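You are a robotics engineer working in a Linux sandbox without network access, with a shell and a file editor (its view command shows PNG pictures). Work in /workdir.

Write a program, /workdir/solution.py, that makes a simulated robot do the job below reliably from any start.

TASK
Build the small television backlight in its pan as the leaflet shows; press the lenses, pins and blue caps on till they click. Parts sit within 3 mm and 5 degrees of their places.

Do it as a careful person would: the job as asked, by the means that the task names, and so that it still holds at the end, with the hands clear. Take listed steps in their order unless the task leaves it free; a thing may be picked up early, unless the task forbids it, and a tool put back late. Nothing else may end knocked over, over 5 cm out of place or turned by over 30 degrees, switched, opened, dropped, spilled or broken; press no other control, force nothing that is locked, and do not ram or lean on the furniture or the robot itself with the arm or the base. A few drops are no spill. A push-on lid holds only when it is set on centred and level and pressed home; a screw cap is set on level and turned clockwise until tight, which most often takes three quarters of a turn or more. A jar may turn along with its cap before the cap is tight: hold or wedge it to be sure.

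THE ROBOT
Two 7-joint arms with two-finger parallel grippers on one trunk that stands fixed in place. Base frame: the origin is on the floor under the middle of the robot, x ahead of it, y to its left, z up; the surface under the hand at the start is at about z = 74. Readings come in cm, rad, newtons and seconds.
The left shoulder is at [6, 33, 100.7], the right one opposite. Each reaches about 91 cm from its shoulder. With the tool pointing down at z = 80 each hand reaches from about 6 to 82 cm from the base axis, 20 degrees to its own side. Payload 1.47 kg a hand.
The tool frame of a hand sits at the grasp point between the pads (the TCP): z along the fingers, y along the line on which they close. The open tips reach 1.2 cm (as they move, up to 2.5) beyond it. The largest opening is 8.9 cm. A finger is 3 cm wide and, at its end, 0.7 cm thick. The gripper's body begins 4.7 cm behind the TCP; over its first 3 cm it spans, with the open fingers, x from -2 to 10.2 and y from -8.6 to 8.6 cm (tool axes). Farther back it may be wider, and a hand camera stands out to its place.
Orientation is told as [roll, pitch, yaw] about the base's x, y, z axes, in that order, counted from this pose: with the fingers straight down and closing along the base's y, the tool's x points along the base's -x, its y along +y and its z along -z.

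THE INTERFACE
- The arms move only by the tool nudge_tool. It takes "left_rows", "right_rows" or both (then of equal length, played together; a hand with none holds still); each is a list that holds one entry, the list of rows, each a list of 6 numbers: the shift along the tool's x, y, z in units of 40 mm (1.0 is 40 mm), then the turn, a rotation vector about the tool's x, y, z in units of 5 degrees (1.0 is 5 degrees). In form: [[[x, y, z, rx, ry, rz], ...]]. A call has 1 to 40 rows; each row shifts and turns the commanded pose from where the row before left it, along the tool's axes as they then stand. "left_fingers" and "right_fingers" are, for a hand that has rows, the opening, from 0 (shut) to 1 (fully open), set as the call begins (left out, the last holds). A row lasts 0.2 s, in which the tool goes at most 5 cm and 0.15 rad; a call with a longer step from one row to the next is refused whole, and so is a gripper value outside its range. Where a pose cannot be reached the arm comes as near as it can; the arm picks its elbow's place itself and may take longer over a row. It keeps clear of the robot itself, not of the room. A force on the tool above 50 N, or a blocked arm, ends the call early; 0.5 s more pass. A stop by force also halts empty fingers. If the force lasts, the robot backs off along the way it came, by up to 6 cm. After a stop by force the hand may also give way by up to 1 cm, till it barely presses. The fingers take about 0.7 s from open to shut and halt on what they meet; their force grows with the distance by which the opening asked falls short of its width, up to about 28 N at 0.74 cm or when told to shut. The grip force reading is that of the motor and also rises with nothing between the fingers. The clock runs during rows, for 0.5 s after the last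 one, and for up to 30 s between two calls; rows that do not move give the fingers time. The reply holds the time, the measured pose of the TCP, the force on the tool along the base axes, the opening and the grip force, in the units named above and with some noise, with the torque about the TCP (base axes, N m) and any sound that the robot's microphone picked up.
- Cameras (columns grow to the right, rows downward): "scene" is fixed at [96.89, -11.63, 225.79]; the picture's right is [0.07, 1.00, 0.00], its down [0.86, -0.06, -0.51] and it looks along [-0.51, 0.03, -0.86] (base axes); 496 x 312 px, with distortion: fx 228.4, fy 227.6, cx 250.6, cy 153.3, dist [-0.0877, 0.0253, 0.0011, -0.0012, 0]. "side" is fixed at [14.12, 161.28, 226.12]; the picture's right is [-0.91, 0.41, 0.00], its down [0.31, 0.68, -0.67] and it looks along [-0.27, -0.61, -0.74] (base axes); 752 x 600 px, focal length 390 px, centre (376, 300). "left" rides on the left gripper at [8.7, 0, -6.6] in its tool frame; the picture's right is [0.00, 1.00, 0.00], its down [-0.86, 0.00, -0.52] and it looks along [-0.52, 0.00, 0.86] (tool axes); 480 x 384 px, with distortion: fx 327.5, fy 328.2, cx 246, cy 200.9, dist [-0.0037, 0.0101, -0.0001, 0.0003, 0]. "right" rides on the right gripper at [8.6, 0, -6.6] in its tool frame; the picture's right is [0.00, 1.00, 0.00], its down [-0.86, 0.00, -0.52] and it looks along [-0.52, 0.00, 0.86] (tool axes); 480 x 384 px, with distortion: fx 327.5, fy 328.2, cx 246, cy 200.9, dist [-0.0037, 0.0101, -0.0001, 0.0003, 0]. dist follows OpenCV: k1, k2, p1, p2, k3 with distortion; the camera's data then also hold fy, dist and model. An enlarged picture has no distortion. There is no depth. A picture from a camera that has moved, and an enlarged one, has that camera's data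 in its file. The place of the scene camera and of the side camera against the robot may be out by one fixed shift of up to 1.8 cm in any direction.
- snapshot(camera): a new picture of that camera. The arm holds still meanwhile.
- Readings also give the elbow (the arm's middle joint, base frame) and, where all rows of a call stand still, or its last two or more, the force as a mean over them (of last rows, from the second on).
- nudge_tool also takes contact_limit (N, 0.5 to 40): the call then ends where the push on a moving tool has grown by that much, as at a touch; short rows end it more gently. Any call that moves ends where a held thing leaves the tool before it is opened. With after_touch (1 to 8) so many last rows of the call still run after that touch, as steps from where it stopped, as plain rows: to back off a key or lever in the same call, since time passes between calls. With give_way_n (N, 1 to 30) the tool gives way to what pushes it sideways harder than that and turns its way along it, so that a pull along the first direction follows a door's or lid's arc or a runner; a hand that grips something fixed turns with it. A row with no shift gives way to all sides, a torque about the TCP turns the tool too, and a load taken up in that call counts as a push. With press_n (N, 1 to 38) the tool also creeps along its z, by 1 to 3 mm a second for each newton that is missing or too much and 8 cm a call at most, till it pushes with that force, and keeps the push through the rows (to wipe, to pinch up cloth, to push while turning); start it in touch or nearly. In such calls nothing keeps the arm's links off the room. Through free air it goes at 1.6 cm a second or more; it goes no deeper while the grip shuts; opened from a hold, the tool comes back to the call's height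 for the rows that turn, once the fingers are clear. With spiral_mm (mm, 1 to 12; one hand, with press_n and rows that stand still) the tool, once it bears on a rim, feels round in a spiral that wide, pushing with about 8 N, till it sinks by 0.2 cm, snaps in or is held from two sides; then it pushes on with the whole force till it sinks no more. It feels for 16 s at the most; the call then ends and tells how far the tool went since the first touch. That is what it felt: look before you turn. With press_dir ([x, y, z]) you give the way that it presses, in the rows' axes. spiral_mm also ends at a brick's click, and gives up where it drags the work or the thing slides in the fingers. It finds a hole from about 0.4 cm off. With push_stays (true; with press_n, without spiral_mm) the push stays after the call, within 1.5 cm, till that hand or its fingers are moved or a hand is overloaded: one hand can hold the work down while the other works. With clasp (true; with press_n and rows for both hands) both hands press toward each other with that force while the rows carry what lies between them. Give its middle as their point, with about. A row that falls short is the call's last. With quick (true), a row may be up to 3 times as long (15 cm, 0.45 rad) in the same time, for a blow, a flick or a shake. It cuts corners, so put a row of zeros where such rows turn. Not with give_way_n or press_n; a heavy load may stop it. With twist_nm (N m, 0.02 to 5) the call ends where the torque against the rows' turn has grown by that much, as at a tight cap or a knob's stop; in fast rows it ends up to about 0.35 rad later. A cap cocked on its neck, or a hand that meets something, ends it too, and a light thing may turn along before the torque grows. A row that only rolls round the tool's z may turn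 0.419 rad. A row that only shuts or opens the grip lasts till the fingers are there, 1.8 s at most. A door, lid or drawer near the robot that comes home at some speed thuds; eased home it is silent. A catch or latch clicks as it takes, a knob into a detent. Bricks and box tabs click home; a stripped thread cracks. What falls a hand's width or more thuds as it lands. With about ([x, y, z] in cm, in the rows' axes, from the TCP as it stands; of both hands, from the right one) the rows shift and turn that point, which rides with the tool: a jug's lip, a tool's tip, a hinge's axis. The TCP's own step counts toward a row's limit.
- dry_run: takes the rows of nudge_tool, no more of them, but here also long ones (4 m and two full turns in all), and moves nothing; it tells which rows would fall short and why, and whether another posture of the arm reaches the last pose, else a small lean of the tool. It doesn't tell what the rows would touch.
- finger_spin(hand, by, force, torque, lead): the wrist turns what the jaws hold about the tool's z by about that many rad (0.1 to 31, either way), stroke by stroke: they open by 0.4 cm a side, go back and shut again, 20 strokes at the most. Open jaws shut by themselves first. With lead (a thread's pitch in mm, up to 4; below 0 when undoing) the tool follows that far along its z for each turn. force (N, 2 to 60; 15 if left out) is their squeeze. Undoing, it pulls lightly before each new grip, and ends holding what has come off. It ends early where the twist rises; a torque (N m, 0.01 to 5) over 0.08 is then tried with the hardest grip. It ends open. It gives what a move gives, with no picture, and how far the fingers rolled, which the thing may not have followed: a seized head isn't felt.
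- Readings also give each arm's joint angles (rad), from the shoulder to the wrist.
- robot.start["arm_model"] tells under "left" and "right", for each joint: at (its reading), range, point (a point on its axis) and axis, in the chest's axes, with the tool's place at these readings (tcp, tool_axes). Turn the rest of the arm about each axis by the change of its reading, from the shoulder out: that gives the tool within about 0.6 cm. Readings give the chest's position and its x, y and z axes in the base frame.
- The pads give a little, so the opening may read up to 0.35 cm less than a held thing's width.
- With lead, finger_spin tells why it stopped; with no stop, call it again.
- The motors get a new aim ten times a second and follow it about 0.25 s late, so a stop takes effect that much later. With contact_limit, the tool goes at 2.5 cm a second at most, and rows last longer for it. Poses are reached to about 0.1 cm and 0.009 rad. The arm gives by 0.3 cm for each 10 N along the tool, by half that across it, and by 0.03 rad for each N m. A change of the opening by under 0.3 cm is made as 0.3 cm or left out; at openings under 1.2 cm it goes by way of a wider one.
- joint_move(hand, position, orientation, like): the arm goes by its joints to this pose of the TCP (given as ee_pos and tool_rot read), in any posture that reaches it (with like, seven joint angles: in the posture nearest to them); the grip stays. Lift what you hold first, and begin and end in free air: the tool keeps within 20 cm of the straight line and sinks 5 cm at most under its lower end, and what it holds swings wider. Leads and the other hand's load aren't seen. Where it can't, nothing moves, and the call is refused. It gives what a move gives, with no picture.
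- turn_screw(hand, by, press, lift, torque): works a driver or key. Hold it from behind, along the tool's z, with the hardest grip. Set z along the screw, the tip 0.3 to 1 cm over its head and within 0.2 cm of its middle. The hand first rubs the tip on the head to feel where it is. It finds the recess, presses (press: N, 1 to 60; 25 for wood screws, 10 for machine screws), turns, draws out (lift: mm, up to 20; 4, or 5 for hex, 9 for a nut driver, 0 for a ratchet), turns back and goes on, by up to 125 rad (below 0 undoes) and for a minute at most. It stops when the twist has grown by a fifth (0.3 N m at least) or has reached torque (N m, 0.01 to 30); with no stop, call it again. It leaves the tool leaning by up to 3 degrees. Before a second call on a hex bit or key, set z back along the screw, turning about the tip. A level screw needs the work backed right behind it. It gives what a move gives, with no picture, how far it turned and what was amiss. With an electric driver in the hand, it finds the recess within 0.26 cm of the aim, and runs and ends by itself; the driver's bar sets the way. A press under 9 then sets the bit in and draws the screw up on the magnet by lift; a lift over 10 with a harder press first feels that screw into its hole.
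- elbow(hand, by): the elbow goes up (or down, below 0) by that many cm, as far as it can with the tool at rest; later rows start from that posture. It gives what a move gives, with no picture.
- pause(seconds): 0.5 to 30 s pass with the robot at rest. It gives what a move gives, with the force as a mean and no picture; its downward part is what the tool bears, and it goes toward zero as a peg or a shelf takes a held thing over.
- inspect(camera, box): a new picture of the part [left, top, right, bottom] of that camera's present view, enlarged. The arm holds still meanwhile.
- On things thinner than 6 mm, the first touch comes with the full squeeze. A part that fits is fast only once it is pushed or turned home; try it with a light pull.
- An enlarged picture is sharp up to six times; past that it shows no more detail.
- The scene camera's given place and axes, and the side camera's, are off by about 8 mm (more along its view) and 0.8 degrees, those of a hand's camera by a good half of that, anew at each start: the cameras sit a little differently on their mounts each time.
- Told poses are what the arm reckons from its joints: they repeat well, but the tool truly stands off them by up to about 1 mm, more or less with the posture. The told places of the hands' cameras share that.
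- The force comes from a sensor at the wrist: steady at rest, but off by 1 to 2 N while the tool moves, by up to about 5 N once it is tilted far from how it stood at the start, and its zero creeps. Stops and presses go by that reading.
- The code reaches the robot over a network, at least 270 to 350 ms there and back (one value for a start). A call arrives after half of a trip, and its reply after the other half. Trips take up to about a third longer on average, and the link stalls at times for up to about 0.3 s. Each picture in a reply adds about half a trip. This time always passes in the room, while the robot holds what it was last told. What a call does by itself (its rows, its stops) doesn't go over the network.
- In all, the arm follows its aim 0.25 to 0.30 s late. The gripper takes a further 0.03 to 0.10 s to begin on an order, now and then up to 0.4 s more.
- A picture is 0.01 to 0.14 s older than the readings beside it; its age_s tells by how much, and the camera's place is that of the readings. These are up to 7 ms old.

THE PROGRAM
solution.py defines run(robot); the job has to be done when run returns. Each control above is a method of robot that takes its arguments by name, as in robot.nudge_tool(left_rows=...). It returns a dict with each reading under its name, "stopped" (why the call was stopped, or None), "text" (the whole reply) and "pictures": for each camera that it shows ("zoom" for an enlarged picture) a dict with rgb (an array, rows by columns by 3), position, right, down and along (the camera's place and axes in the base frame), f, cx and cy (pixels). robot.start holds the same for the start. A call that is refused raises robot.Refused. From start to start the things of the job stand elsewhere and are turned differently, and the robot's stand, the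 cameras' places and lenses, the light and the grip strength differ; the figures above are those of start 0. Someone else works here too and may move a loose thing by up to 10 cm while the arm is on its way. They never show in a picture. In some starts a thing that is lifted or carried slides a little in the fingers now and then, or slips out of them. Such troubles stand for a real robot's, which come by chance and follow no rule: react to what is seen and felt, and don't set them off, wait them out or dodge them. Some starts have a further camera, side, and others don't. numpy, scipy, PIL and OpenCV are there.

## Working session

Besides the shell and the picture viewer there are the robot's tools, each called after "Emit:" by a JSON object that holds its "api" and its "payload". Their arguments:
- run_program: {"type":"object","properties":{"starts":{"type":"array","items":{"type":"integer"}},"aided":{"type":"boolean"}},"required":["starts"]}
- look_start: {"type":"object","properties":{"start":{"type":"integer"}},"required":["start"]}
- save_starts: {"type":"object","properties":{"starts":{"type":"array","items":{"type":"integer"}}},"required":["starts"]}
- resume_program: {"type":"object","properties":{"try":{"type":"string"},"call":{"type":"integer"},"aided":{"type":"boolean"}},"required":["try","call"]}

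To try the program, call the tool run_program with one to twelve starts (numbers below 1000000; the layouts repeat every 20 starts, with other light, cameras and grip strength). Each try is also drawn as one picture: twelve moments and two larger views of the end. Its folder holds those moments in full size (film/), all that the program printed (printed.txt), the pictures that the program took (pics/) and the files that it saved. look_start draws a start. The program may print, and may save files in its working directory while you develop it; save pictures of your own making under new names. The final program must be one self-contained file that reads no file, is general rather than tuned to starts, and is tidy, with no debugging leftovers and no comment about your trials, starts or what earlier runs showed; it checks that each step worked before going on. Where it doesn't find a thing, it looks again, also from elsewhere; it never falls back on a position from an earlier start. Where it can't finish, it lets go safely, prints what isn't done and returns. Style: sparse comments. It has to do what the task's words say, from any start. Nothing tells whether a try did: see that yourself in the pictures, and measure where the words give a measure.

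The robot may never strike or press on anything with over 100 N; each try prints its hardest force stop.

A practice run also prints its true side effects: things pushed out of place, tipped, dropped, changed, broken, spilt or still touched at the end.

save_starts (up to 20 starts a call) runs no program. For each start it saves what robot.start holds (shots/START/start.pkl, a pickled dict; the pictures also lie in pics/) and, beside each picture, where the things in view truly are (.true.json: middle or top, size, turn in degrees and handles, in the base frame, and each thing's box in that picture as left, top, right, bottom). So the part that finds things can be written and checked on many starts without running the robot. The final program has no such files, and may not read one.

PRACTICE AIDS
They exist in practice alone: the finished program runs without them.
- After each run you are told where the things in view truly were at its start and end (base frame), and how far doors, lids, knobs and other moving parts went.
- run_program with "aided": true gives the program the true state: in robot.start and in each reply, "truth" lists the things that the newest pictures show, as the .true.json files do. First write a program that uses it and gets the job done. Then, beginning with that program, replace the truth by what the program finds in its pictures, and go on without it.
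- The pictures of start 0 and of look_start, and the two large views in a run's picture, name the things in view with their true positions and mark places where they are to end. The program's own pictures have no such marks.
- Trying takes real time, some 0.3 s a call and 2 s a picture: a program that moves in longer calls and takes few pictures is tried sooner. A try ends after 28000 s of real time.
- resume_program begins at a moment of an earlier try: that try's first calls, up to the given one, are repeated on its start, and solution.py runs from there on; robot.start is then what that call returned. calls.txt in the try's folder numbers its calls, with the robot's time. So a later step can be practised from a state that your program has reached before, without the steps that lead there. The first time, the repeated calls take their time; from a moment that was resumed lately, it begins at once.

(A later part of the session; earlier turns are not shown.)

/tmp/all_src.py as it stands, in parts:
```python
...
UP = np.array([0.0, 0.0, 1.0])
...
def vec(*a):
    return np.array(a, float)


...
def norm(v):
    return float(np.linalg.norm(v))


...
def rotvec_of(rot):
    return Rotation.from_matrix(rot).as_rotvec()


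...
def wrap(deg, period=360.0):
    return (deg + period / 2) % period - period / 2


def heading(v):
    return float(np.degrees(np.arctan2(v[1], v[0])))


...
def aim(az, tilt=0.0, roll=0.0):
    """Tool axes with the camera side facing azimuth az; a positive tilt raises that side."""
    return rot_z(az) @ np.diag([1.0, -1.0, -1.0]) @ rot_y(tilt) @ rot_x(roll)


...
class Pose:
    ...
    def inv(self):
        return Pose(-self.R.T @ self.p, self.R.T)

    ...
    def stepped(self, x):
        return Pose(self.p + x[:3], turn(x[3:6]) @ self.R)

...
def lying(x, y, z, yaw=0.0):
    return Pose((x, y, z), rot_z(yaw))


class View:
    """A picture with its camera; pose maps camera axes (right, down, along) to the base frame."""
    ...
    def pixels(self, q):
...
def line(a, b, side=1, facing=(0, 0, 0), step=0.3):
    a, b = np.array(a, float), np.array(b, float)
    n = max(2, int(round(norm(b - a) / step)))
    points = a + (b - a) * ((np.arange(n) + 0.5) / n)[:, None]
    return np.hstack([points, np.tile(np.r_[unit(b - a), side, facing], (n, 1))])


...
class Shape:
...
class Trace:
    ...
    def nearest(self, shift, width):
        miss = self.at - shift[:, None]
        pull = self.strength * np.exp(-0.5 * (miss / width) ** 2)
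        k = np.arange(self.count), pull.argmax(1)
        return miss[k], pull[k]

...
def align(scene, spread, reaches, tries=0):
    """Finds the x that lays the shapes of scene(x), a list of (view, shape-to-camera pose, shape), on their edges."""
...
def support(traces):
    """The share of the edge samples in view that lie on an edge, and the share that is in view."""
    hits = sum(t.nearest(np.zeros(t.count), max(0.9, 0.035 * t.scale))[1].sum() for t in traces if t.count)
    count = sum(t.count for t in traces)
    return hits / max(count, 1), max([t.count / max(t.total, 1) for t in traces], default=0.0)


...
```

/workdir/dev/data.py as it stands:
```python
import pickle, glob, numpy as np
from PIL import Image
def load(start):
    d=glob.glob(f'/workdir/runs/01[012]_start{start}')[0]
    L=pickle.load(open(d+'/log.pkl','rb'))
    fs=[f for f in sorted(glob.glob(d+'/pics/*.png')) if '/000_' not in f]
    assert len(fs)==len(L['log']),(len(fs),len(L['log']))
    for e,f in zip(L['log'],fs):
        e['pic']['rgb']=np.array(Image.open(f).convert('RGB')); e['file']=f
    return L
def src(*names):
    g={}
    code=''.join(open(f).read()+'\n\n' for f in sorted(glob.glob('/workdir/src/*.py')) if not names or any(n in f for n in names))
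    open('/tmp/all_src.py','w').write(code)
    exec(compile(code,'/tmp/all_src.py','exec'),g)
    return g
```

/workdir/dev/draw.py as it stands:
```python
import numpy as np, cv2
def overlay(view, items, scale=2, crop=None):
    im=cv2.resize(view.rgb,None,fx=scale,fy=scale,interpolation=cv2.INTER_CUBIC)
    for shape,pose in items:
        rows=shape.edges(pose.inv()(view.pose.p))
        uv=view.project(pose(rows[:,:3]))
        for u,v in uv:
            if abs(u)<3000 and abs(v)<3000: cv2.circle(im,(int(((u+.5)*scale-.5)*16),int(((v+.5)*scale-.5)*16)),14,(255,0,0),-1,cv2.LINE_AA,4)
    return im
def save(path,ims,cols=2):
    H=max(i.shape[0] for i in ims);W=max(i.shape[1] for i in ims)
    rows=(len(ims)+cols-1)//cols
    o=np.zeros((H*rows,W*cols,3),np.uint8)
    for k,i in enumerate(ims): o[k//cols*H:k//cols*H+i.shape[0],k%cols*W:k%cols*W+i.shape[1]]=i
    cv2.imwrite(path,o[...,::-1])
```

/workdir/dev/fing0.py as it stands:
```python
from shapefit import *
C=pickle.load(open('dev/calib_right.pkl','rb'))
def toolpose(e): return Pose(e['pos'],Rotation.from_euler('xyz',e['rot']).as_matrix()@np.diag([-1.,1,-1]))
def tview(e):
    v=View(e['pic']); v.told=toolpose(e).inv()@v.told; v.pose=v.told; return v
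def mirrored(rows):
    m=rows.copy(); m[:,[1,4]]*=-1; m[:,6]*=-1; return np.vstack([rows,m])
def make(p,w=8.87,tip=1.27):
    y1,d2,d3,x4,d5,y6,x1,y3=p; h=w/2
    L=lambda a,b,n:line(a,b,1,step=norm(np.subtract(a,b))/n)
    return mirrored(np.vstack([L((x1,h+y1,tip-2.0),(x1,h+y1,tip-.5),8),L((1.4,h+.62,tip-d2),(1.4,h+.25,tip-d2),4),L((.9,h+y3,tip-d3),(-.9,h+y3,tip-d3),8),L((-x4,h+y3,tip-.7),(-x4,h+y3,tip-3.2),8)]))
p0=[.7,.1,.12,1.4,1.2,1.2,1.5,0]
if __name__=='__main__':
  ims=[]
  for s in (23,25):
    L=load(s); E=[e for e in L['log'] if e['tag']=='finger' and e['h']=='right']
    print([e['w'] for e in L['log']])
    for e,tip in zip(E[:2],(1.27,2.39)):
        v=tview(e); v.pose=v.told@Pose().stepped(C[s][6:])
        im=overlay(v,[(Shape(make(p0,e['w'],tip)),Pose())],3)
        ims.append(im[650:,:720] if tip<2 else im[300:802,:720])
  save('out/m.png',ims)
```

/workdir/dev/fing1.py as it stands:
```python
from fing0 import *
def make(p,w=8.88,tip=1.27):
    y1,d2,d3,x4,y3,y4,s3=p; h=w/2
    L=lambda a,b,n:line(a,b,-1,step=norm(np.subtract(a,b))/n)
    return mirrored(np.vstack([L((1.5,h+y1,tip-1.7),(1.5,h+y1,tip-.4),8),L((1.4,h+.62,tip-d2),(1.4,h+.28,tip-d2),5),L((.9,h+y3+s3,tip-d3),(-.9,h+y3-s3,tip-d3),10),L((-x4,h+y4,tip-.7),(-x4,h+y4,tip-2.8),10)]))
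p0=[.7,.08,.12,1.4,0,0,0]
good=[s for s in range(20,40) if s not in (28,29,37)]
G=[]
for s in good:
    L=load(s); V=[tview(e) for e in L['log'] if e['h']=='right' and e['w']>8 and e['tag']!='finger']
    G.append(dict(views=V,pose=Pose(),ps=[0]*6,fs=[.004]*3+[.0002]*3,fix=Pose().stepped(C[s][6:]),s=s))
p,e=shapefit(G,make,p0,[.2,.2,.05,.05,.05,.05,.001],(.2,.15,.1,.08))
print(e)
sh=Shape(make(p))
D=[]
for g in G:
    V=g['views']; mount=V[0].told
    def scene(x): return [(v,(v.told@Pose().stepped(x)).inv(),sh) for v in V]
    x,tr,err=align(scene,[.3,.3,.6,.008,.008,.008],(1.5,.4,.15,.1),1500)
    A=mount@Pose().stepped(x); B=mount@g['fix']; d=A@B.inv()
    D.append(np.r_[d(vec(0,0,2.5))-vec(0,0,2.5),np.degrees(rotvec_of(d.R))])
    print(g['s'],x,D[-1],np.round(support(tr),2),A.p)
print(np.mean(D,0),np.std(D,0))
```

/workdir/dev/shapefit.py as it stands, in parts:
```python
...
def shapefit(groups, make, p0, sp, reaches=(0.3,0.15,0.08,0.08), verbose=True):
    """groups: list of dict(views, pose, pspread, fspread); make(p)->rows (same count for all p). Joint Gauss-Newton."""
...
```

```bash
cd /workdir
python3 - <<'EOF'
import pickle,numpy as np,sys
sys.path.insert(0,'dev')
np.set_printoptions(precision=2,suppress=True,linewidth=190)
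for s in range(20):
    S=pickle.load(open(f'shots/{s}/start.pkl','rb'))
    print(s,np.array(S['left_joint angles']),np.array(S['right_joint angles']),np.array(S['left_ee_pos']),np.array(S['right_ee_pos']),S['chest position'])
for h in ('left','right'):
    m=S['arm_model'][h]
    print(m)
from data import *
for s in (22,23,28,29):
  L=load(s)
  for e in L['log'][:4]+L['log'][10:16]: print(s,e['h'],np.array(e['pos']),np.array(e['rot']),np.array(e['q']))
EOF
```

```text
0 [ 0.68 -0.3  -0.27  2.19 -0.08  1.25 -2.69] [ 1.46 -0.33 -0.92  2.16 -0.28  1.2  -2.47] [ 42.37  18.62 101.96] [ 43.74 -15.17  99.22] [0.02, -0.0, 100.68]
1 [ 1.28 -0.33 -0.97  2.13 -0.29  1.22 -2.7 ] [ 0.46 -0.08  0.07  1.92  0.01  1.31 -2.61] [47.38 24.79 99.69] [ 45.19  -9.89 104.25] [-0.01, 0.01, 100.69]
2 [ 1.4  -0.89 -0.75  2.18 -0.56  1.68 -2.34] [ 0.46 -0.03  0.1   2.    0.    1.18 -2.58] [ 37.43  27.16 107.55] [45.49 -8.32 99.46] [-0.0, 0.01, 100.7]
3 [ 1.54 -0.54 -1.14  2.14 -0.51  1.28 -2.53] [ 1.45 -0.38 -0.92  2.19 -0.32  1.21 -2.45] [47.16 25.03 98.91] [ 43.33 -16.31  99.17] [0.01, -0.02, 100.7]
4 [ 1.14 -0.58 -0.65  2.16 -0.34  1.47 -2.53] [ 1.06 -0.43 -0.4   2.11 -0.16  1.43 -2.42] [ 39.89  23.47 106.61] [ 36.77 -13.51 107.43] [-0.0, -0.0, 100.71]
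5 [ 1.27 -0.36 -0.9   2.04 -0.29  1.34 -2.67] [ 0.86 -0.3  -0.2   2.07 -0.06  1.37 -2.46] [ 46.77  23.64 103.91] [ 37.81 -10.13 106.12] [0.01, 0.02, 100.72]
6 [ 0.71 -0.17 -0.22  2.06 -0.04  1.25 -2.64] [ 1.33 -0.67 -0.78  2.19 -0.45  1.48 -2.42] [ 44.21  13.71 102.35] [ 40.06 -23.14 105.18] [0.01, 0.01, 100.7]
7 [ 1.07 -0.4  -0.39  2.1  -0.15  1.42 -2.42] [ 1.38 -0.58 -0.83  2.19 -0.42  1.38 -2.42] [ 36.96  12.72 107.25] [ 41.36 -20.74 102.92] [0.0, -0.02, 100.69]
8 [ 0.69 -0.16 -0.22  2.16 -0.04  1.14 -2.65] [-1.3   0.47  1.71  1.96 -0.49  1.29 -2.56] [44.07 14.11 98.45] [ 51.9  -23.73  99.45] [-0.01, -0.01, 100.7]
9 [ 1.54 -0.53 -1.14  2.13 -0.5   1.29 -2.53] [ 1.42 -0.49 -0.88  2.2  -0.38  1.29 -2.43] [47.26 24.92 99.63] [ 42.34 -18.58 100.88] [-0.0, -0.0, 100.69]
10 [ 0.64 -0.43 -0.28  2.15 -0.12  1.41 -2.74] [ 1.45 -0.31 -0.86  1.99 -0.24  1.36 -2.48] [ 40.29  22.75 106.95] [ 44.   -14.25 105.18] [-0.01, -0.0, 100.7]
11 [ 1.05 -0.56 -0.58  2.11 -0.3   1.52 -2.58] [ 0.52 -0.07  0.    2.06  0.    1.15 -2.62] [ 39.42  24.26 108.9 ] [ 45.05 -10.42  98.69] [-0.0, -0.01, 100.7]
12 [ 1.16 -0.69 -0.68  2.24 -0.41  1.48 -2.5 ] [ 0.47 -0.06  0.07  1.92  0.    1.28 -2.6 ] [ 38.6   25.54 105.18] [ 45.43  -9.17 103.18] [-0.01, -0.02, 100.71]
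13 [ 0.68 -0.23 -0.24  2.19 -0.06  1.18 -2.67] [ 0.72 -0.13 -0.23  2.14 -0.03  1.13 -2.63] [43.33 16.27 99.75] [ 44.42 -12.94  98.22] [-0.02, -0.01, 100.68]
14 [ 0.65 -0.09 -0.34  2.08 -0.03  1.15 -2.81] [ 1.45 -0.49 -0.85  2.07 -0.36  1.41 -2.42] [48.73 19.65 98.56] [ 42.53 -18.15 105.27] [0.01, 0.01, 100.68]
15 [ 0.9  -0.61 -0.49  2.16 -0.27  1.53 -2.65] [ 0.86 -0.31 -0.21  2.01 -0.06  1.44 -2.47] [ 37.9   26.51 108.91] [ 37.64 -10.57 108.57] [0.0, -0.0, 100.69]
16 [ 0.67 -0.36 -0.28  2.17 -0.1   1.32 -2.71] [ 1.43 -0.51 -0.83  2.05 -0.37  1.46 -2.43] [ 41.61  20.27 104.07] [ 42.25 -18.91 106.89] [-0.0, 0.02, 100.69]
17 [ 1.28 -0.47 -0.89  2.12 -0.37  1.35 -2.61] [ 1.46 -0.3  -0.87  2.02 -0.24  1.32 -2.48] [ 45.    24.63 102.95] [ 44.06 -14.08 103.83] [-0.03, 0.0, 100.69]
18 [ 0.69 -0.26 -0.25  2.12 -0.07  1.28 -2.67] [ 1.44 -0.49 -0.83  2.03 -0.36  1.47 -2.43] [ 43.08  16.89 103.21] [ 42.41 -18.49 107.15] [-0.0, -0.0, 100.7]
19 [ 0.47 -0.11  0.04  2.03  0.    1.22 -2.63] [ 1.76 -0.59 -1.5   1.86 -0.61  1.37 -2.73] [ 44.92  11.36 101.22] [ 54.83 -34.71 100.02] [0.01, -0.01, 100.7]
{'at': [0.47211, -0.10821, 0.03403, 2.03017, 0.00279, 1.21859, -2.63545], 'range': [[-3.05433, 3.05433], [-2.02458, 2.05949], [-3.05433, 3.05433], [-0.05236, 3.15905], [-3.05433, 3.05433], [-1.65806, 3.10669], [-3.05433, 3.05433]], 'point': [[6.0, 33.0, 0.0], [6.0, 33.0, 0.0], [3.18, 34.44, 29.13], [7.75, 31.91, 29.7], [38.22, 15.04, 25.19], [38.22, 15.04, 25.19], [44.88, 11.37, 15.5]], 'axis': [[0.0, 0.0, -1.0], [0.4547, 0.8906, 0.0], [0.0961, -0.0491, -0.9942], [0.4846, 0.8747, 0.0037], [-0.8219, 0.454, 0.344], [0.4838, 0.8752, 0.0011], [-0.0014, -0.0004, 1.0]], 'slides': [False, False, False, False, False, False, False], 'tcp': [44.91, 11.38, 0.52], 'tool_axes': [[-1.0, -0.0012, -0.0014],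 [-0.0012, 1.0, 0.0004], [0.0014, 0.0004, -1.0]]}
{'at': [1.76261, -0.59306, -1.49837, 1.85982, -0.60598, 1.37113, -2.72551], 'range': [[-3.05433, 3.05433], [-2.02458, 2.05949], [-3.05433, 3.05433], [-0.05236, 3.15905], [-3.05433, 3.05433], [-1.65806, 3.10669], [-3.05433, 3.05433]], 'point': [[6.0, -33.0, 0.0], [6.0, -33.0, 0.0], [9.12, -49.08, 24.3], [14.2, -47.77, 24.51], [47.86, -37.77, 23.99], [47.86, -37.77, 23.99], [54.83, -34.71, 14.3]], 'axis': [[0.0, 0.0, 1.0], [-0.9817, -0.1906, 0.0], [0.1065, -0.5487, 0.8292], [-0.2286, 0.7981, 0.5575], [0.8972, 0.395, -0.1975], [-0.4032, 0.9151, -0.0011], [0.0012, -0.0007, -1.0]], 'slides': [False, False, False, False, False, False, False], 'tcp': [54.84, -34.72, -0.68], 'tool_axes': [[-1.0, 0.0011, -0.0012], [0.0011, 1.0, -0.0007], [0.0012, -0.0007, -1.0]]}
22 left [48.18 30.63 99.59] [0.   0.   0.91] [-2.34 -1.93  0.57  1.99  1.56  2.61  3.06]
22 left [48.18 30.63 99.59] [0.   0.   0.91] [-2.34 -1.93  0.57  1.99  1.56  2.61  3.06]
22 left [48.18 30.63 99.59] [0.   0.   0.91] [-2.34 -1.93  0.57  1.99  1.56  2.61  3.06]
22 left [48.18 30.63 99.59] [0.   0.   0.91] [-2.34 -1.93  0.57  1.99  1.56  2.61  3.06]
22 right [64.19 -5.98 84.92] [-0.    0.54  3.14] [ 0.79  0.5  -0.36  1.96 -0.35  0.25  0.83]
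22 right [68.87 -9.35 88.  ] [ 0.    0.35 -1.92] [-0.12  0.69  0.53  1.5  -0.07  0.81 -0.9 ]
22 right [69.07 -4.17 90.05] [ 0.   -0.   -1.05] [ 0.21  0.97  0.5   0.84 -0.41  1.4  -1.51]
22 right [67.42 -5.95 84.64] [-0.    0.18  3.14] [ 0.36  0.69  0.1   1.45 -0.18  0.84  0.54]
22 right [68.91 -2.58 87.99] [-0.    0.35  1.92] [ 0.64  1.12 -0.23  0.61 -0.14  1.49  1.77]
22 right [60.63 -5.99 84.45] [0.   0.87 3.14] [ 1.12  0.52 -0.71  2.01 -1.83  0.13  2.4 ]
23 left [48.   27.95 96.07] [ 0.    0.54 -3.14] [ 0.79 -0.56 -0.69  2.66 -0.87  0.52  0.77]
23 left [64.03 28.   96.13] [ 0.    0.7  -3.14] [ 0.96  0.11 -0.87  2.31  0.03  0.07  0.1 ]
23 left [62.02  7.95 96.1 ] [ 0.    0.7  -3.14] [ 1.5   0.35 -1.08  2.13 -0.12  0.23  0.65]
23 left [48.    7.97 96.09] [0.   0.55 3.14] [ 2.7   0.35 -2.1   2.44 -0.02  0.43  0.66]
23 right [65.83 -7.87 84.99] [0.   0.54 3.14] [ 1.2   0.69 -0.8   1.91  0.61  0.29  0.09]
23 right [ 70.47 -11.22  87.96] [ 0.    0.35 -1.92] [ 0.43  0.68 -0.25  1.42  0.56  0.93 -1.28]
23 right [70.71 -6.07 90.13] [-0.   -0.   -1.05] [ 0.47  1.01 -0.19  0.71  0.16  1.44 -1.75]
23 right [69.02 -7.8  84.66] [-0.    0.18  3.14] [ 0.84  0.82 -0.62  1.4   0.48  0.91  0.14]
23 right [70.46 -4.52 87.98] [-0.    0.35  1.92] [ 0.67  1.29 -0.83  0.37  0.44  1.6   1.62]
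23 right [62.24 -7.79 84.45] [-0.    0.87  3.14] [ 1.4   0.75 -0.94  2.24  0.03 -0.28  0.79]
28 left [48.05 27.99 96.12] [0.   0.54 3.14] [ 0.36 -0.46 -0.26  2.7  -0.45  0.38  0.47]
28 left [64.07 28.   96.08] [ 0.01  0.7  -3.14] [ 0.35  0.07 -0.29  2.3  -0.26  0.08  0.32]
28 left [62.    7.96 96.1 ] [ 0.01  0.7  -3.14] [ 0.71  0.18 -0.28  2.08 -0.78  0.33  1.12]
28 left [48.    8.06 96.08] [-0.    0.54  3.14] [ 0.79 -0.17 -0.17  2.4  -0.67  0.55  1.12]
28 right [ 68.91 -22.95  84.94] [-0.    0.54  3.14] [ 0.31  0.46 -0.17  2.03 -0.17  0.13  0.35]
28 right [ 73.64 -26.31  87.81] [-0.    0.35 -1.92] [-0.39  0.81  0.59  1.33 -0.11  0.97 -1.15]
28 right [ 73.8  -21.12  90.03] [ 0.   -0.   -1.04] [-0.08  0.95  0.55  0.9  -0.45  1.38 -1.75]
28 right [ 72.1  -22.95  84.62] [ 0.    0.17 -3.14] [ 0.    0.69  0.2   1.48 -0.21  0.82  0.28]
28 right [ 73.59 -19.54  87.86] [0.   0.35 1.92] [ 0.41  0.87 -0.18  1.05 -0.23  1.21  1.59]
28 right [ 65.34 -22.89  84.42] [0.   0.87 3.14] [ 0.33  0.42 -0.2   1.98 -2.59  0.13  2.76]
29 left [47.97 27.92 96.1 ] [0.   0.54 3.14] [ 0.32 -0.46 -0.22  2.71 -0.41  0.37  0.45]
29 left [63.94 28.01 96.17] [0.   0.7  3.14] [ 0.31  0.07 -0.25  2.3  -0.29  0.08  0.34]
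29 left [61.95  7.93 96.17] [0.   0.7  3.14] [ 0.66  0.18 -0.23  2.08 -0.79  0.34  1.13]
29 left [47.95  7.92 96.13] [ 0.    0.54 -3.14] [ 0.73 -0.17 -0.12  2.4  -0.65  0.55  1.11]
29 right [ 63.64 -13.23  84.92] [-0.    0.54 -3.14] [ 0.69  0.41 -0.37  2.11 -0.33  0.15  0.7 ]
29 right [ 68.38 -16.58  87.88] [ 0.    0.35 -1.92] [-0.28  0.63  0.57  1.61 -0.04  0.8  -1.03]
29 right [ 68.57 -11.34  90.06] [-0.    0.   -1.04] [ 0.01  0.82  0.56  1.15 -0.41  1.29 -1.57]
29 right [ 66.87 -13.21  84.57] [ 0.    0.17 -3.14] [ 0.21  0.59  0.14  1.63 -0.19  0.77  0.44]
29 right [68.37 -9.81 87.88] [0.   0.35 1.92] [ 0.6   0.82 -0.21  1.13 -0.21  1.24  1.74]
29 right [ 60.1  -13.12  84.4 ] [ 0.    0.87 -3.14] [ 0.83  0.38 -0.49  2.11 -2.2   0.2   2.58]
```

```bash
cd /workdir && head -12 runs/010_start22/calls.txt | cut -c1-400; cat runs/010_start22/printed.txt | head; ls runs/010_start22; python3 - <<'EOF'
import pickle,numpy as np
S=pickle.load(open('shots/2/start.pkl','rb'))
print(S.keys()); print(S['text'][:1500])
EOF
```

```text
1 3.9 s nudge_tool
2 8.0 s nudge_tool
3 11.2 s nudge_tool
4 12.2 s nudge_tool
5 13.3 s nudge_tool
6 13.7 s snapshot
7 14.9 s nudge_tool
8 15.2 s snapshot
9 16.5 s nudge_tool
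10 16.8 s snapshot
11 18.0 s nudge_tool
12 18.3 s snapshot
calls.txt
film
film.png
log.pkl
pics
printed.txt
solution.py
dict_keys(['stopped', 'text', 'time', 'left_ee_pos', 'left_tool_rot', 'left_force', 'left_ft_torque', 'left_grip_width', 'left_grasp_force', 'left_joint angles', 'left_elbow', 'right_ee_pos', 'right_tool_rot', 'right_force', 'right_ft_torque', 'right_grip_width', 'right_grasp_force', 'right_joint angles', 'right_elbow', 'chest position', 'chest axes', 'pictures', 'arm_model'])
time: 0.0
left_ee_pos: [37.43, 27.16, 107.55]
left_tool_rot: [0.002, 0.0, -0.002]
left_force: [0.0, 0.0, 0.0]
left_ft_torque: [0.0, 0.0, 0.0]
left_grip_width: 8.87
left_grasp_force: 0.1
left_joint angles: [1.398, -0.894, -0.749, 2.183, -0.564, 1.679, -2.34]
left_elbow: [6.0, 53.72, 122.09]
right_ee_pos: [45.49, -8.32, 99.46]
right_tool_rot: [0.0, 0.0, 0.0]
right_force: [0.0, 0.0, 0.0]
right_ft_torque: [0.0, 0.0, 0.0]
right_grip_width: 8.87
right_grasp_force: 0.1
right_joint angles: [0.459, -0.03, 0.099, 1.995, 0.003, 1.176, -2.585]
right_elbow: [9.71, -30.59, 130.1]
chest position: [-0.0, 0.01, 100.7]
chest axes: [[1.0, -0.0002, 0.0], [0.0002, 1.0, 0.0], [0.0, 0.0, 1.0]]
```

```bash
cd /workdir && cat > dev/fing2.py <<'EOF'
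from fing0 import *
def make(p,w=8.88,tip=1.27):
    y1,d2,d3,x4,y3,y4,s3,s1,s4=p; h=w/2
    L=lambda a,b,n:line(a,b,-1,step=norm(np.subtract(a,b))/n)
    return mirrored(np.vstack([L((1.5,h+y1+s1,tip-1.7),(1.5,h+y1-s1,tip-.4),8),L((1.4,h+.62,tip-d2),(1.4,h+.28,tip-d2),5),L((.9,h+y3+s3,tip-d3),(-.9,h+y3-s3,tip-d3),10),L((-x4,h+y4+s4,tip-.7),(-x4,h+y4-s4,tip-2.8),10)]))
p0=[.76,.1,.12,1.45,0,0,0,0,0]
good=[s for s in range(20,40) if s not in (28,29,37)]
G=[]
for s in good:
    L=load(s); V=[tview(e) for e in L['log'] if e['h']=='right' and e['w']>8 and e['tag']!='finger']
    G.append(dict(views=V,pose=Pose(),ps=[0]*6,fs=[.02]*3+[.001]*3,fix=Pose().stepped(C[s][6:]),s=s))
p,e=shapefit(G,make,p0,[.2,.2,.001,.001,.05,.05,.05,.05,.05],(.2,.15,.1,.08))
print(e)
sh=Shape(make(p))
D=[]
for g in G:
    V=g['views']; mount=V[0].told
    def scene(x): return [(v,(v.told@Pose().stepped(x)).inv(),sh) for v in V]
    x,tr,err=align(scene,[.3,.3,.6,.008,.008,.008],(1.5,.4,.15,.1),1500)
    A=mount@Pose().stepped(x); B=mount@g['fix']; d=A@B.inv()
    D.append(np.r_[d(vec(0,0,2.5))-vec(0,0,2.5),np.degrees(rotvec_of(d.R))])
print(np.mean(D,0),np.std(D,0),np.round(support(tr),2))
EOF
time python3 dev/fing2.py
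```

```text
0.2 [0.777 0.105 0.119 1.45  0.052 0.006 0.    0.001 0.001] 1.594
0.15 [ 0.776  0.103  0.119  1.45   0.055  0.005 -0.     0.001  0.001] 0.903
0.1 [ 0.771  0.104  0.119  1.45   0.052  0.003 -0.     0.001  0.001] 0.787
0.08 [ 0.767  0.104  0.12   1.45   0.05   0.001 -0.     0.001  0.001] 0.71
[0.004 0.007 0.001 0.001 0.003 0.002 0.001 0.001 0.001]
[ 0.008 -0.    -0.014  0.102 -0.048  0.11 ] [0.041 0.036 0.033 0.138 0.188 0.369] [0.67 0.94]
real	0m7.648s
user	0m6.543s
sys	0m1.069s
```

```bash
cd /workdir && cat >> dev/fing2.py <<'EOF'
for g in G[:8]:
    V=g['views']
    def scene(x): return [(v,(v.told@Pose().stepped(x)).inv(),sh) for v in V]
    x,tr,err=align(scene,[.3,.3,.6,.008,.008,.008],(1.5,.4,.15,.1),1500)
    M=np.array([t.nearest(np.zeros(t.count),2)[0] for t in tr if t.count==tr[0].count])
    print(g['s'],tr[0].count,M.std(0).mean().round(2)); np.set_printoptions(precision=1); print(np.median(M,0))
EOF
python3 dev/fing2.py | tail -30
```

```text
0.2 [0.777 0.105 0.119 1.45  0.052 0.006 0.    0.001 0.001] 1.594
0.15 [ 0.776  0.103  0.119  1.45   0.055  0.005 -0.     0.001  0.001] 0.903
0.1 [ 0.771  0.104  0.119  1.45   0.052  0.003 -0.     0.001  0.001] 0.787
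0.08 [ 0.767  0.104  0.12   1.45   0.05   0.001 -0.     0.001  0.001] 0.71
[0.004 0.007 0.001 0.001 0.003 0.002 0.001 0.001 0.001]
[ 0.008 -0.    -0.014  0.102 -0.048  0.11 ] [0.041 0.036 0.033 0.138 0.188 0.369] [0.67 0.94]
20 66 0.86
[ 0.3  0.4  0.3  0.3  0.5  0.5  0.6  0.3  0.  -0.3 -0.1  0.   0.2  0.3  0.2  0.1  0.2  0.1  0.1  0.1  0.1  0.1  0.2 -0.   0.1  0.1 -0.1 -0.   0.1  0.   0.   0.   0.1  0.1  0.1  0.2  0.2
  0.1 -0.1 -0.   0.   0.1  0.1  0.1  0.   0.1 -0.1 -0.2 -0.1 -0.1 -0.1 -0.1 -0.1 -0.1 -0.1  0.   0.3  0.1  0.2  0.3  0.3  0.3  0.2  0.1  0.1  0.2]
21 60 0.89
[ 0.   0.  -0.1 -0.1 -0.   0.1  0.2  0.1 -0.  -0.   0.   0.   0.   0.3  0.2  0.3  0.4  0.4  0.3  0.4  0.5  0.5  0.5  0.1  0.   0.1  0.1  0.1  0.1  0.1 -0.2 -0.1 -0.2 -0.4 -0.2 -0.2 -0.2
 -0.2 -0.1 -0.1 -0.1  0.2  0.2  0.2  0.1  0.1  0.1  0.1  0.   0.1  0.1  0.1 -0.   0.5  0.3  0.6  0.5  0.3  0.4  0.4]
22 61 0.53
[ 0.3  0.1  0.3  0.1  0.  -0.2  0.1  0.1  0.   0.1  0.1  0.2  0.2  0.2  0.2  0.2  0.3  0.2  0.  -0.1  0.   0.   0.   0.1  0.1  0.1  0.1  0.2  0.3  0.2  0.2  0.1  0.2 -0.   0.2  0.3  0.2
  0.4  0.3 -0.2  0.  -0.1 -0.1 -0.2 -0.1 -0.4 -0.3 -0.3 -0.2 -0.2 -0.3 -0.1 -0.1 -0.1 -0.3 -0.2 -0.2 -0.3 -0.2 -0.1 -0.1]
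23 61 0.39
[ 0.1  0.   0.   0.1  0.1  0.1  0.3  0.2 -1.6 -1.6 -1.6 -1.6 -1.3 -1.4 -1.4 -1.3 -1.3 -1.4 -1.3 -1.3 -1.2 -1.2 -1.3 -0.5 -0.6 -0.4 -0.5 -0.4 -0.4 -0.4 -0.4  1.2  1.2  1.3  1.2  1.3  1.3
  1.3  1.2  1.2  1.2  1.2  1.1  1.1 -0.2 -0.2 -0.3 -0.2 -0.2 -0.1  0.5  1.3 -2.2 -0.6 -0.8 -0.7 -2.1 -2.6 -0.7 -0.5 -1. ]
24 65 0.81
[-0.1  0.1 -0.1 -0.1 -0.2 -0.2 -0.  -0.1 -0.1 -0.1  0.1  0.2 -0.   0.2  0.2  0.2  0.1  0.   0.1  0.1  0.1  0.  -0.1  0.2  0.2  0.   0.3  0.2  0.3  0.5  0.3  0.4 -0.4  0.2  0.   0.   0.1
  0.1  0.1 -0.2 -0.  -0.1  0.   0.2  0.1  0.1  0.2  0.2  0.2  0.2  0.2  0.3  0.3  0.2  0.2  0.1 -0.2 -0.1 -0.1 -0.3 -0.3  0.2 -0.2 -0.1  0.1]
25 57 0.93
[-0.1  0.1 -0.  -0.1 -0.   0.  -0.   0.1 -0.3 -0.2 -1.4 -1.2 -0.9  0.1 -0.2 -0.3 -0.2 -0.5 -0.3 -0.4 -0.3 -0.3 -0.2 -0.1  0.  -0.  -0.   0.  -0.   1.1  1.   1.2  0.8  1.4  1.3  1.2  1.1
  0.6  0.6  0.7  0.6  0.5  0.1  0.1  0.1  0.  -0.2 -0.7 -0.4 -0.1 -0.1 -0.1 -0.2 -0.2 -1.  -0.7  1. ]
26 52 0.84
[-0.4 -0.2 -0.3 -0.3 -0.3 -0.2 -0.2 -0.2 -0.2 -0.2 -0.2 -0.2 -0.2 -0.3 -0.1 -0.3 -0.2 -0.2 -0.2 -0.2 -0.2 -0.1 -0.2  0.2  0.   0.2  0.1  0.1  0.1  0.1  0.2  0.1  0.2  0.2  0.2  0.1  0.1
  0.1  0.1  0.4  0.4  0.2  0.3  0.3  0.3  0.3  0.2  0.2  0.2  0.1  0.   0. ]
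27 56 0.82
[-0.2 -0.1 -0.2  0.   0.1  0.1  0.1  0.1 -0.2 -0.2 -0.2 -0.1 -0.   0.3  0.3  0.3  0.1  0.3  0.3  0.1  0.1  0.2  0.2  0.1  0.1  0.1  0.   0.  -0.   0.1 -0.1  0.1  0.   0.1  0.1 -0.1  0.
  0.1  0.1  0.1  0.   0.  -0.   0.2  0.2 -0.1  0.   0.  -0.2  0.1  0.1  0.  -0.2 -0.2  0.1 -0.2]
```

```bash
cd /workdir && python3 - <<'EOF'
s=open('dev/fing2.py').read()
s=s[:s.index("for g in G[:8]:")]
s=s.replace("    G.append(dict(","    m=Pose(np.median([v.told.p for v in V],0),Rotation.from_matrix([v.told.R for v in V]).mean().as_matrix())\n    for v in V: v.told=m\n    G.append(dict(")
open('dev/fing2.py','w').write(s)
EOF
python3 dev/fing2.py; python3 - <<'EOF'
import pickle,sys; sys.path.insert(0,'dev')
from data import *
globals().update(src())
np.set_printoptions(precision=4,suppress=True,linewidth=170)
for s in range(4):
    S=pickle.load(open(f'shots/{s}/start.pkl','rb'))
    for h in ('left','right'):
        T=Pose(S[h+'_ee_pos'],Rotation.from_euler('xyz',S[h+'_tool_rot']).as_matrix()@np.diag([-1.,1,-1]))
        m=T.inv()@View(S['pictures'][h]).told; print(s,h,m.p,m.R[:,2],S['pictures'][h]['position'],S[h+'_tool_rot'],S[h+'_ee_pos'])
EOF
```

```text
0.2 [ 0.753  0.124  0.12   1.45   0.046 -0.009 -0.001  0.002 -0.   ] 1.397
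0.15 [ 0.753  0.12   0.12   1.45   0.046 -0.007 -0.     0.001 -0.   ] 0.288
0.1 [ 0.753  0.119  0.12   1.45   0.046 -0.007 -0.001  0.001 -0.   ] 0.216
0.08 [ 0.753  0.119  0.12   1.45   0.046 -0.007 -0.001  0.001 -0.   ] 0.191
[0.004 0.007 0.001 0.001 0.003 0.002 0.001 0.001 0.001]
[-0.011  0.    -0.008  0.122 -0.035  0.119] [0.038 0.034 0.033 0.106 0.149 0.401] [0.93 0.94]
0 left [ 8.6732  0.0835 -6.6131] [-0.5175  0.0006  0.8557] [ 33.71  18.73 108.59] [-0.004, 0.002, 0.0] [42.37, 18.62, 101.96]
0 right [ 8.66  0.02 -6.61] [-0.5171  0.0002  0.8559] [ 35.08 -15.15 105.83] [0.0, 0.0, 0.0] [43.74, -15.17, 99.22]
1 left [ 8.5966  0.0327 -6.6256] [-0.5185  0.0012  0.8551] [ 38.81  24.82 106.35] [0.003, 0.004, -0.002] [47.38, 24.79, 99.69]
1 right [ 8.58  0.04 -6.64] [-0.5171  0.0009  0.8559] [ 36.61  -9.85 110.89] [0.0, 0.0, 0.0] [45.19, -9.89, 104.25]
2 left [ 8.6001  0.0661 -6.6299] [-0.5169 -0.0017  0.8561] [ 28.83  27.23 114.18] [0.002, 0.0, -0.002] [37.43, 27.16, 107.55]
2 right [ 8.6   0.02 -6.62] [-0.5172 -0.0018  0.8559] [ 36.89  -8.3  106.08] [0.0, 0.0, 0.0] [45.49, -8.32, 99.46]
3 left [ 8.7     0.0632 -6.6199] [-0.5178 -0.0003  0.8555] [ 38.46  25.08 105.53] [0.002, 0.0, 0.0] [47.16, 25.03, 98.91]
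3 right [ 8.68  0.03 -6.62] [-0.5182 -0.0005  0.8553] [ 34.65 -16.28 105.79] [0.0, 0.0, 0.0] [43.33, -16.31, 99.17]
```

```bash
cd /workdir && cat > src/30_hand.py <<'EOF'
OPEN = 8.9


def tip_at(width):
    """How far the fingertips stand beyond the TCP at this opening."""
    return -2.85 + np.sqrt(5.4 ** 2 - (width / 2 - 0.95) ** 2)


def hand_boxes(width):
    """The hand as boxes (low corner, high corner) in tool axes, the two finger plates first."""
    h, tip = width / 2, tip_at(width)
    halves = [((-1.5, h, tip - 4.0), (1.5, h + 0.76, tip)),
              ((-1.0, h, tip - 4.5), (1.0, h + 1.4, tip - 1.1)),
              ((-1.6, h, tip - 5.5), (1.6, h + 2.4, tip - 3.2)),
              ((-1.8, h, -5.5), (1.8, 5.5 + 0.35 * width, tip - 5.2))]
    boxes = [box for a, b in halves for box in ((a, b), ((a[0], -b[1], a[2]), (b[0], -a[1], b[2])))]
    boxes += [((-2.2, -6.0, -8.0), (2.2, 6.0, -4.7)), ((2.2, -4.6, -10.0), (10.4, 4.6, -4.7)),
              ((-4.0, -5.5, -24.0), (4.0, 5.5, -8.0))]
    return [(np.array(a, float), np.array(b, float)) for a, b in boxes]


def box_points(low, high, step):
    """Points on the faces of a box."""
    axes = [np.linspace(a, b, max(2, int(np.ceil((b - a) / step)) + 1)) for a, b in zip(low, high)]
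    grid = np.stack(np.meshgrid(*axes, indexing="ij"), -1).reshape(-1, 3)
    return grid[np.any(np.isclose(grid, low) | np.isclose(grid, high), axis=1)]


def open_fingers():
    h, tip = 4.44, 1.27
    one = np.vstack([line((1.5, h + 0.753, tip - 1.7), (1.5, h + 0.753, tip - 0.4), -1, step=0.16),
                     line((1.4, h + 0.62, tip - 0.12), (1.4, h + 0.28, tip - 0.12), -1, step=0.06),
                     line((0.9, h + 0.046, tip - 0.12), (-0.9, h + 0.046, tip - 0.12), -1, step=0.18),
                     line((-1.45, h - 0.007, tip - 0.7), (-1.45, h - 0.007, tip - 2.8), -1, step=0.2)])
    return Shape(one, one * vec(1, -1, 1, 1, -1, 1, -1, 1, 1, 1))


def attitude(rot):
    """The (az, tilt, roll) that aim turns into these axes."""
    az, tilt, roll = Rotation.from_matrix(rot @ np.diag([1.0, -1.0, -1.0])).as_euler("ZYX", degrees=True)
    return vec(az, -tilt, roll)


class Arm:
    def __init__(self, robot, side):
        self.robot, self.side = robot, side
        self.sign = 1 if side == "left" else -1
        self.shoulder = vec(*robot.start["chest position"]) + robot.start["arm_model"][side]["point"][0]
        self.read(robot.start)
        self.goal = self.at
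        self.asked = OPEN
        self.mount = self.at.inv() @ View(robot.start["pictures"][side]).told
        self.fix = Pose()

    def read(self, reply):
        value = lambda name: np.array(reply[f"{self.side}_{name}"], float)
        rot = Rotation.from_euler("xyz", value("tool_rot")).as_matrix() @ np.diag([-1.0, 1.0, -1.0])
        self.at = Pose(value("ee_pos"), rot)
        self.width, self.force, self.joints = float(value("grip_width")), value("force"), value("joint angles")
        self.reply = reply

    @property
    def eye(self):
        return self.mount @ self.fix

    def bearing(self, p):
        return heading(p - self.shoulder)

    def slack(self, pose):
        """How far within its reach the arm is at this pose, in cm."""
        d = self.shoulder - (pose.p - 24.68 * pose.axis)
        along = d @ pose.axis
        return 64.89 - np.hypot(norm(d - along * pose.axis) - 7.6, along)

    def reaches(self, pose, spare=1.0):
        twist = wrap(heading(np.cross(UP, pose.R[:, 1])) - self.bearing(pose.p))
        return self.slack(pose) > spare and abs(twist) < 135

    def play(self, poses, width=None, rest=0, **options):
        """Runs the tool through the poses, one a row; returns whether it got to the end."""
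        if width is not None:
            self.asked = width
            options[f"{self.side}_fingers"] = float(np.clip(width / OPEN, 0, 1))
        poses = list(poses) + [poses[-1] if poses else self.goal] * rest
        for k in range(0, len(poses), 40):
            rows = []
            for pose in poses[k:k + 40]:
                step = self.goal.inv() @ pose
                rows.append([float(v) for v in np.r_[step.p / 4, np.degrees(rotvec_of(step.R)) / 5]])
                self.goal = pose
            self.read(self.robot.nudge_tool(**{f"{self.side}_rows": [rows]}, **options))
            if self.reply["stopped"] or "press_n" in options or "out of reach" in self.reply["text"]:
                self.goal = self.at
                return False
        return True

    def path(self, start, end, step=4.0, pivot=None):
        """Poses from start to end; the pivot (tool axes) goes straight and the wrist turns its safe way round."""
        pivot = vec(0, 0, 2.5) if pivot is None else pivot
        a, b = attitude(start.R), attitude(end.R)
        for angles, pose in ((a, start), (b, end)):
            bearing = self.bearing(pose.p)
            angles[0] = bearing + wrap(angles[0] - bearing)
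        p, q = start(pivot), end(pivot)
        n = int(max(1, np.ceil(norm(q - p) / step), np.ceil(np.abs(b - a).sum() / 7.5)))
        rots = [(t, aim(*(a + t * (b - a)))) for t in np.arange(1, n + 1) / n]
        return [Pose(p + t * (q - p) - rot @ pivot, rot) for t, rot in rots]

    def move(self, *poses, step=4.0, pivot=None, **options):
        ends = (self.goal,) + poses
        return self.play([p for a, b in zip(ends, poses) for p in self.path(a, b, step, pivot)], **options)

    def settle(self, pose, within=0.025, pivot=None, rounds=3):
        """Takes out what the arm falls short by."""
        pivot = vec(0, 0, 2.5) if pivot is None else pivot
        for _ in range(rounds):
            twist = rotvec_of(pose.R @ self.at.R.T)
            if not within < norm(pose(pivot) - self.at(pivot)) < 0.6 and not 0.004 < norm(twist) < 0.05:
                return
            self.play([self.goal.stepped(np.r_[pose.p - self.at.p, twist])], rest=1)

    def grip(self, width):
        self.play([], width=width, rest=3 + int(abs(width - self.width) / 2.5))

    def unwind(self, pose):
        """Goes to the pose by the joints, with the elbow up and the wrist untwisted."""
        bearing = self.bearing(pose.p)
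        twist = wrap(attitude(pose.R)[0] - bearing)
        like = [-self.sign * np.radians(bearing), 0.2, 0.0, 2.0, 0.0, 0.8, self.sign * np.radians(twist) * self.sign * -1]
        rpy = Rotation.from_matrix(pose.R @ np.diag([-1.0, 1.0, -1.0])).as_euler("xyz")
        self.read(self.robot.joint_move(hand=self.side, position=pose.p.tolist(), orientation=rpy.tolist(),
                                        like=[float(v) for v in like]))
        self.goal = self.at

    def picture(self, points=None, margin=0.0):
        """A new view, enlarged about the points if there are any."""
        if points is None:
            pic = self.robot.snapshot(camera=self.side)["pictures"][self.side]
        else:
            lens = View(self.robot.start["pictures"][self.side])
            q = (self.at @ self.eye).inv()(np.reshape(points, (-1, 3)))
            uv, pad = lens.pixels(q), margin * lens.f[0] / max(q[:, 2].min(), 5)
            size = lens.size * np.clip(np.max((np.ptp(uv, axis=0) + 2 * pad) / lens.size), 1 / 6, 1)
            low = np.clip((uv.min(0) + uv.max(0) - size) / 2, 0, lens.size - size)
            box = [int(round(v)) for v in (*low, *(low + size))]
            pic = self.robot.inspect(camera=self.side, box=box)["pictures"]["zoom"]
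        view = View(pic, self.fix)
        view.tool = view.told @ self.mount.inv()
        self.mask(view)
        return view

    def mask(self, view):
        view.hidden[:] = 0
        for low, high in hand_boxes(self.width)[:8]:
            uv = view.pixels(self.eye.inv()(box_points(low - 0.02, high + 0.02, 9.0)))
            cv2.fillConvexPoly(view.hidden, cv2.convexHull(np.round(np.clip(uv, -9e3, 9e3)).astype(np.int32)), 1)

    def calibrate(self, views):
        """Finds how the camera truly sits from the outline of the open fingers in these views."""
        fingers = open_fingers()
        for view in views:
            view.hidden[:] = 0
        scene = lambda x: [(v, (self.mount @ Pose().stepped(x)).inv(), fingers) for v in views]
        x, traces, _ = align(scene, [0.35, 0.35, 0.7, 0.008, 0.008, 0.008], (1.8, 0.4, 0.15, 0.1), 3000)
        score = support(traces)[0]
        if score > 0.55:
            self.fix = Pose().stepped(x)
        for view in views:
            view.pose = view.told @ self.fix
            self.mask(view)
        return score > 0.55

    def facing(self, point, az, tilt, distance, low=0.0):
        """The tool pose from which the camera sees the point at this distance, low degrees under its middle."""
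        rot = aim(az, tilt)
        ray = self.eye.R @ vec(0, np.sin(np.radians(low)), np.cos(np.radians(low)))
        return Pose(point - rot @ (self.eye.p + distance * ray), rot)
EOF
sed -i 's/self.sign \* np.radians(twist) \* self.sign \* -1\]/self.sign * np.radians(twist)]/' src/30_hand.py
cat > build.sh <<'EOF'
#!/bin/bash
# build.sh [extra files]: concatenates src/*.py (or only those below 40 when extras are given) into solution.py
cd /workdir
python3 - "$@" <<'PY'
import sys,glob
fs=sorted(glob.glob('src/*.py'))
out='\n\n\n'.join(open(f).read().strip('\n') for f in fs+sys.argv[1:])+'\n'
compile(out,'solution.py','exec'); open('solution.py','w').write(out); print(len(out.split('\n')),'lines')
PY
EOF
chmod +x build.sh
cat > dev/p_close.py <<'EOF'
import pickle
np.set_printoptions(precision=3,suppress=True,linewidth=160)
def run(robot):
    T={}; log=[]
    def note(r):
        for t in r['truth']: T[(t['name'],tuple(t['centre']))]=t
    note(robot.start)
    class Spy:
        start=robot.start
        def __getattr__(s,n):
            def f(**k):
                r=getattr(robot,n)(**k)
                if n in('snapshot','inspect'): note(r); s.last=list(r['pictures'].values())[0]
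                return r
            return f
    spy=Spy(); A={h:Arm(spy,h) for h in('left','right')}
    def shot(a,tag,*args):
        v=a.picture(*args); log.append(dict(tag=tag,h=a.side,w=a.width,pic={k:x for k,x in spy.last.items() if k!='rgb'},q=a.joints)); return v
    for a in A.values():
        a.unwind(Pose((46,a.sign*42,99),aim(0,25))); print(a.side,a.joints,a.at.p,a.reply['text'][-200:])
    for h,pts in (('left',[(46,20),(60,15)]),('right',[(46,-10),(60,-15)])):
        a=A[h]; V=[]
        for x,y in pts:
            a.move(Pose((x,y,96),aim(0,35))); V.append(shot(a,'survey'))
        print(a.calibrate(V),a.fix.p,rotvec_of(a.fix.R))
        a.move(Pose((46,a.sign*48,96),aim(0,25)))
    def near(name,p,f=lambda t:True): return min([t for t in T.values() if name in t['name'] and f(t)],key=lambda t:norm(np.array(t['centre'][:2])-p))
    def tour(a,tag,c,size,views):
        c=np.array(c,float)
        for az,t,d in views:
            P=a.facing(c,az,t,d,0)
            if not a.reaches(P): print('skip',tag,az,t); continue
            a.move(Pose(a.goal.p*[1,1,0]+[0,0,max(a.goal.p[2],86)],a.goal.R),Pose(P.p*[1,1,0]+[0,0,max(86,P.p[2])],P.R),P,rest=1)
            shot(a,tag,c,size); log[-1]['c']=c
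    a=A['left']
    V=[(0,35,16),(-70,-12,19),(60,-12,19),(0,-12,19)]
    tour(a,'lens',near('lens',[50,30])['centre'],1.6,V)
    tour(a,'pin',near('pin',[48,20])['centre'],1.6,V)
    tour(a,'pin2',near('pin',[50,5])['centre'],1.6,V)
    c=near('cap',[50,0],lambda t:t['tilt']>170); tour(a,'capdown',c['centre'],1.3,V)
    c=near('cap',[60,10],lambda t:t['tilt']<10); tour(a,'cap',c['centre'],1.3,V[:3])
    a.move(Pose((46,48,96),aim(0,25)))
    a=A['right']
    pan=near('pan',[70,0]); P=lying(*pan['centre'][:2],74,pan['yaw'])
    if P(vec(0,1,0))[0]>P.p[0]: P=P@lying(0,0,0,180)
    tour(a,'post',P(vec(-10.7,6.7,3.7)),1.5,[(0,35,17),(60,-10,22),(-60,-10,22)])
    tour(a,'peg',P(vec(0,4.4,0.8)),1.0,[(0,35,19),(90,0,22)])
    tour(a,'socket',P(vec(3.2,0,0.8)),1.0,[(0,35,19),(90,0,22)])
    s=near('strip',[55,-50]); tour(a,'strip',s['centre'],5.5,[(0,35,17),(90,0,20)])
    rng=np.random.default_rng(0)
    for k in range(6):
        G=Pose(vec(62,-20,84)+rng.normal(size=3)*[6,6,1],aim(rng.normal()*20,35))
        a.move(G); e=[G.p-a.at.p]; w=[rotvec_of(G.R@a.at.R.T)*57.3]
        for j in range(3):
            a.settle(G,0.001,rounds=1); e.append(G.p-a.at.p); w.append(rotvec_of(G.R@a.at.R.T)*57.3)
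        print(np.array(e).ravel(),np.linalg.norm(w,axis=1))
    pickle.dump(dict(log=log,truth=list(T.values()),fix={h:(a.fix.p,a.fix.R) for h,a in A.items()},mount={h:(a.mount.p,a.mount.R) for h,a in A.items()}),open('log.pkl','wb'))
EOF
./build.sh dev/p_close.py; python3 - <<'EOF'
import sys; sys.path.insert(0,'/workdir/dev')
from data import *
globals().update(src())
print(attitude(aim(30,40,10)),attitude(aim(-130,-20,-26)), heading(np.cross(UP,aim(30,40)[:,1])))
EOF
```

```text
539 lines
[30. 40. 10.] [-130.  -20.  -26.] 29.999999999999996
```

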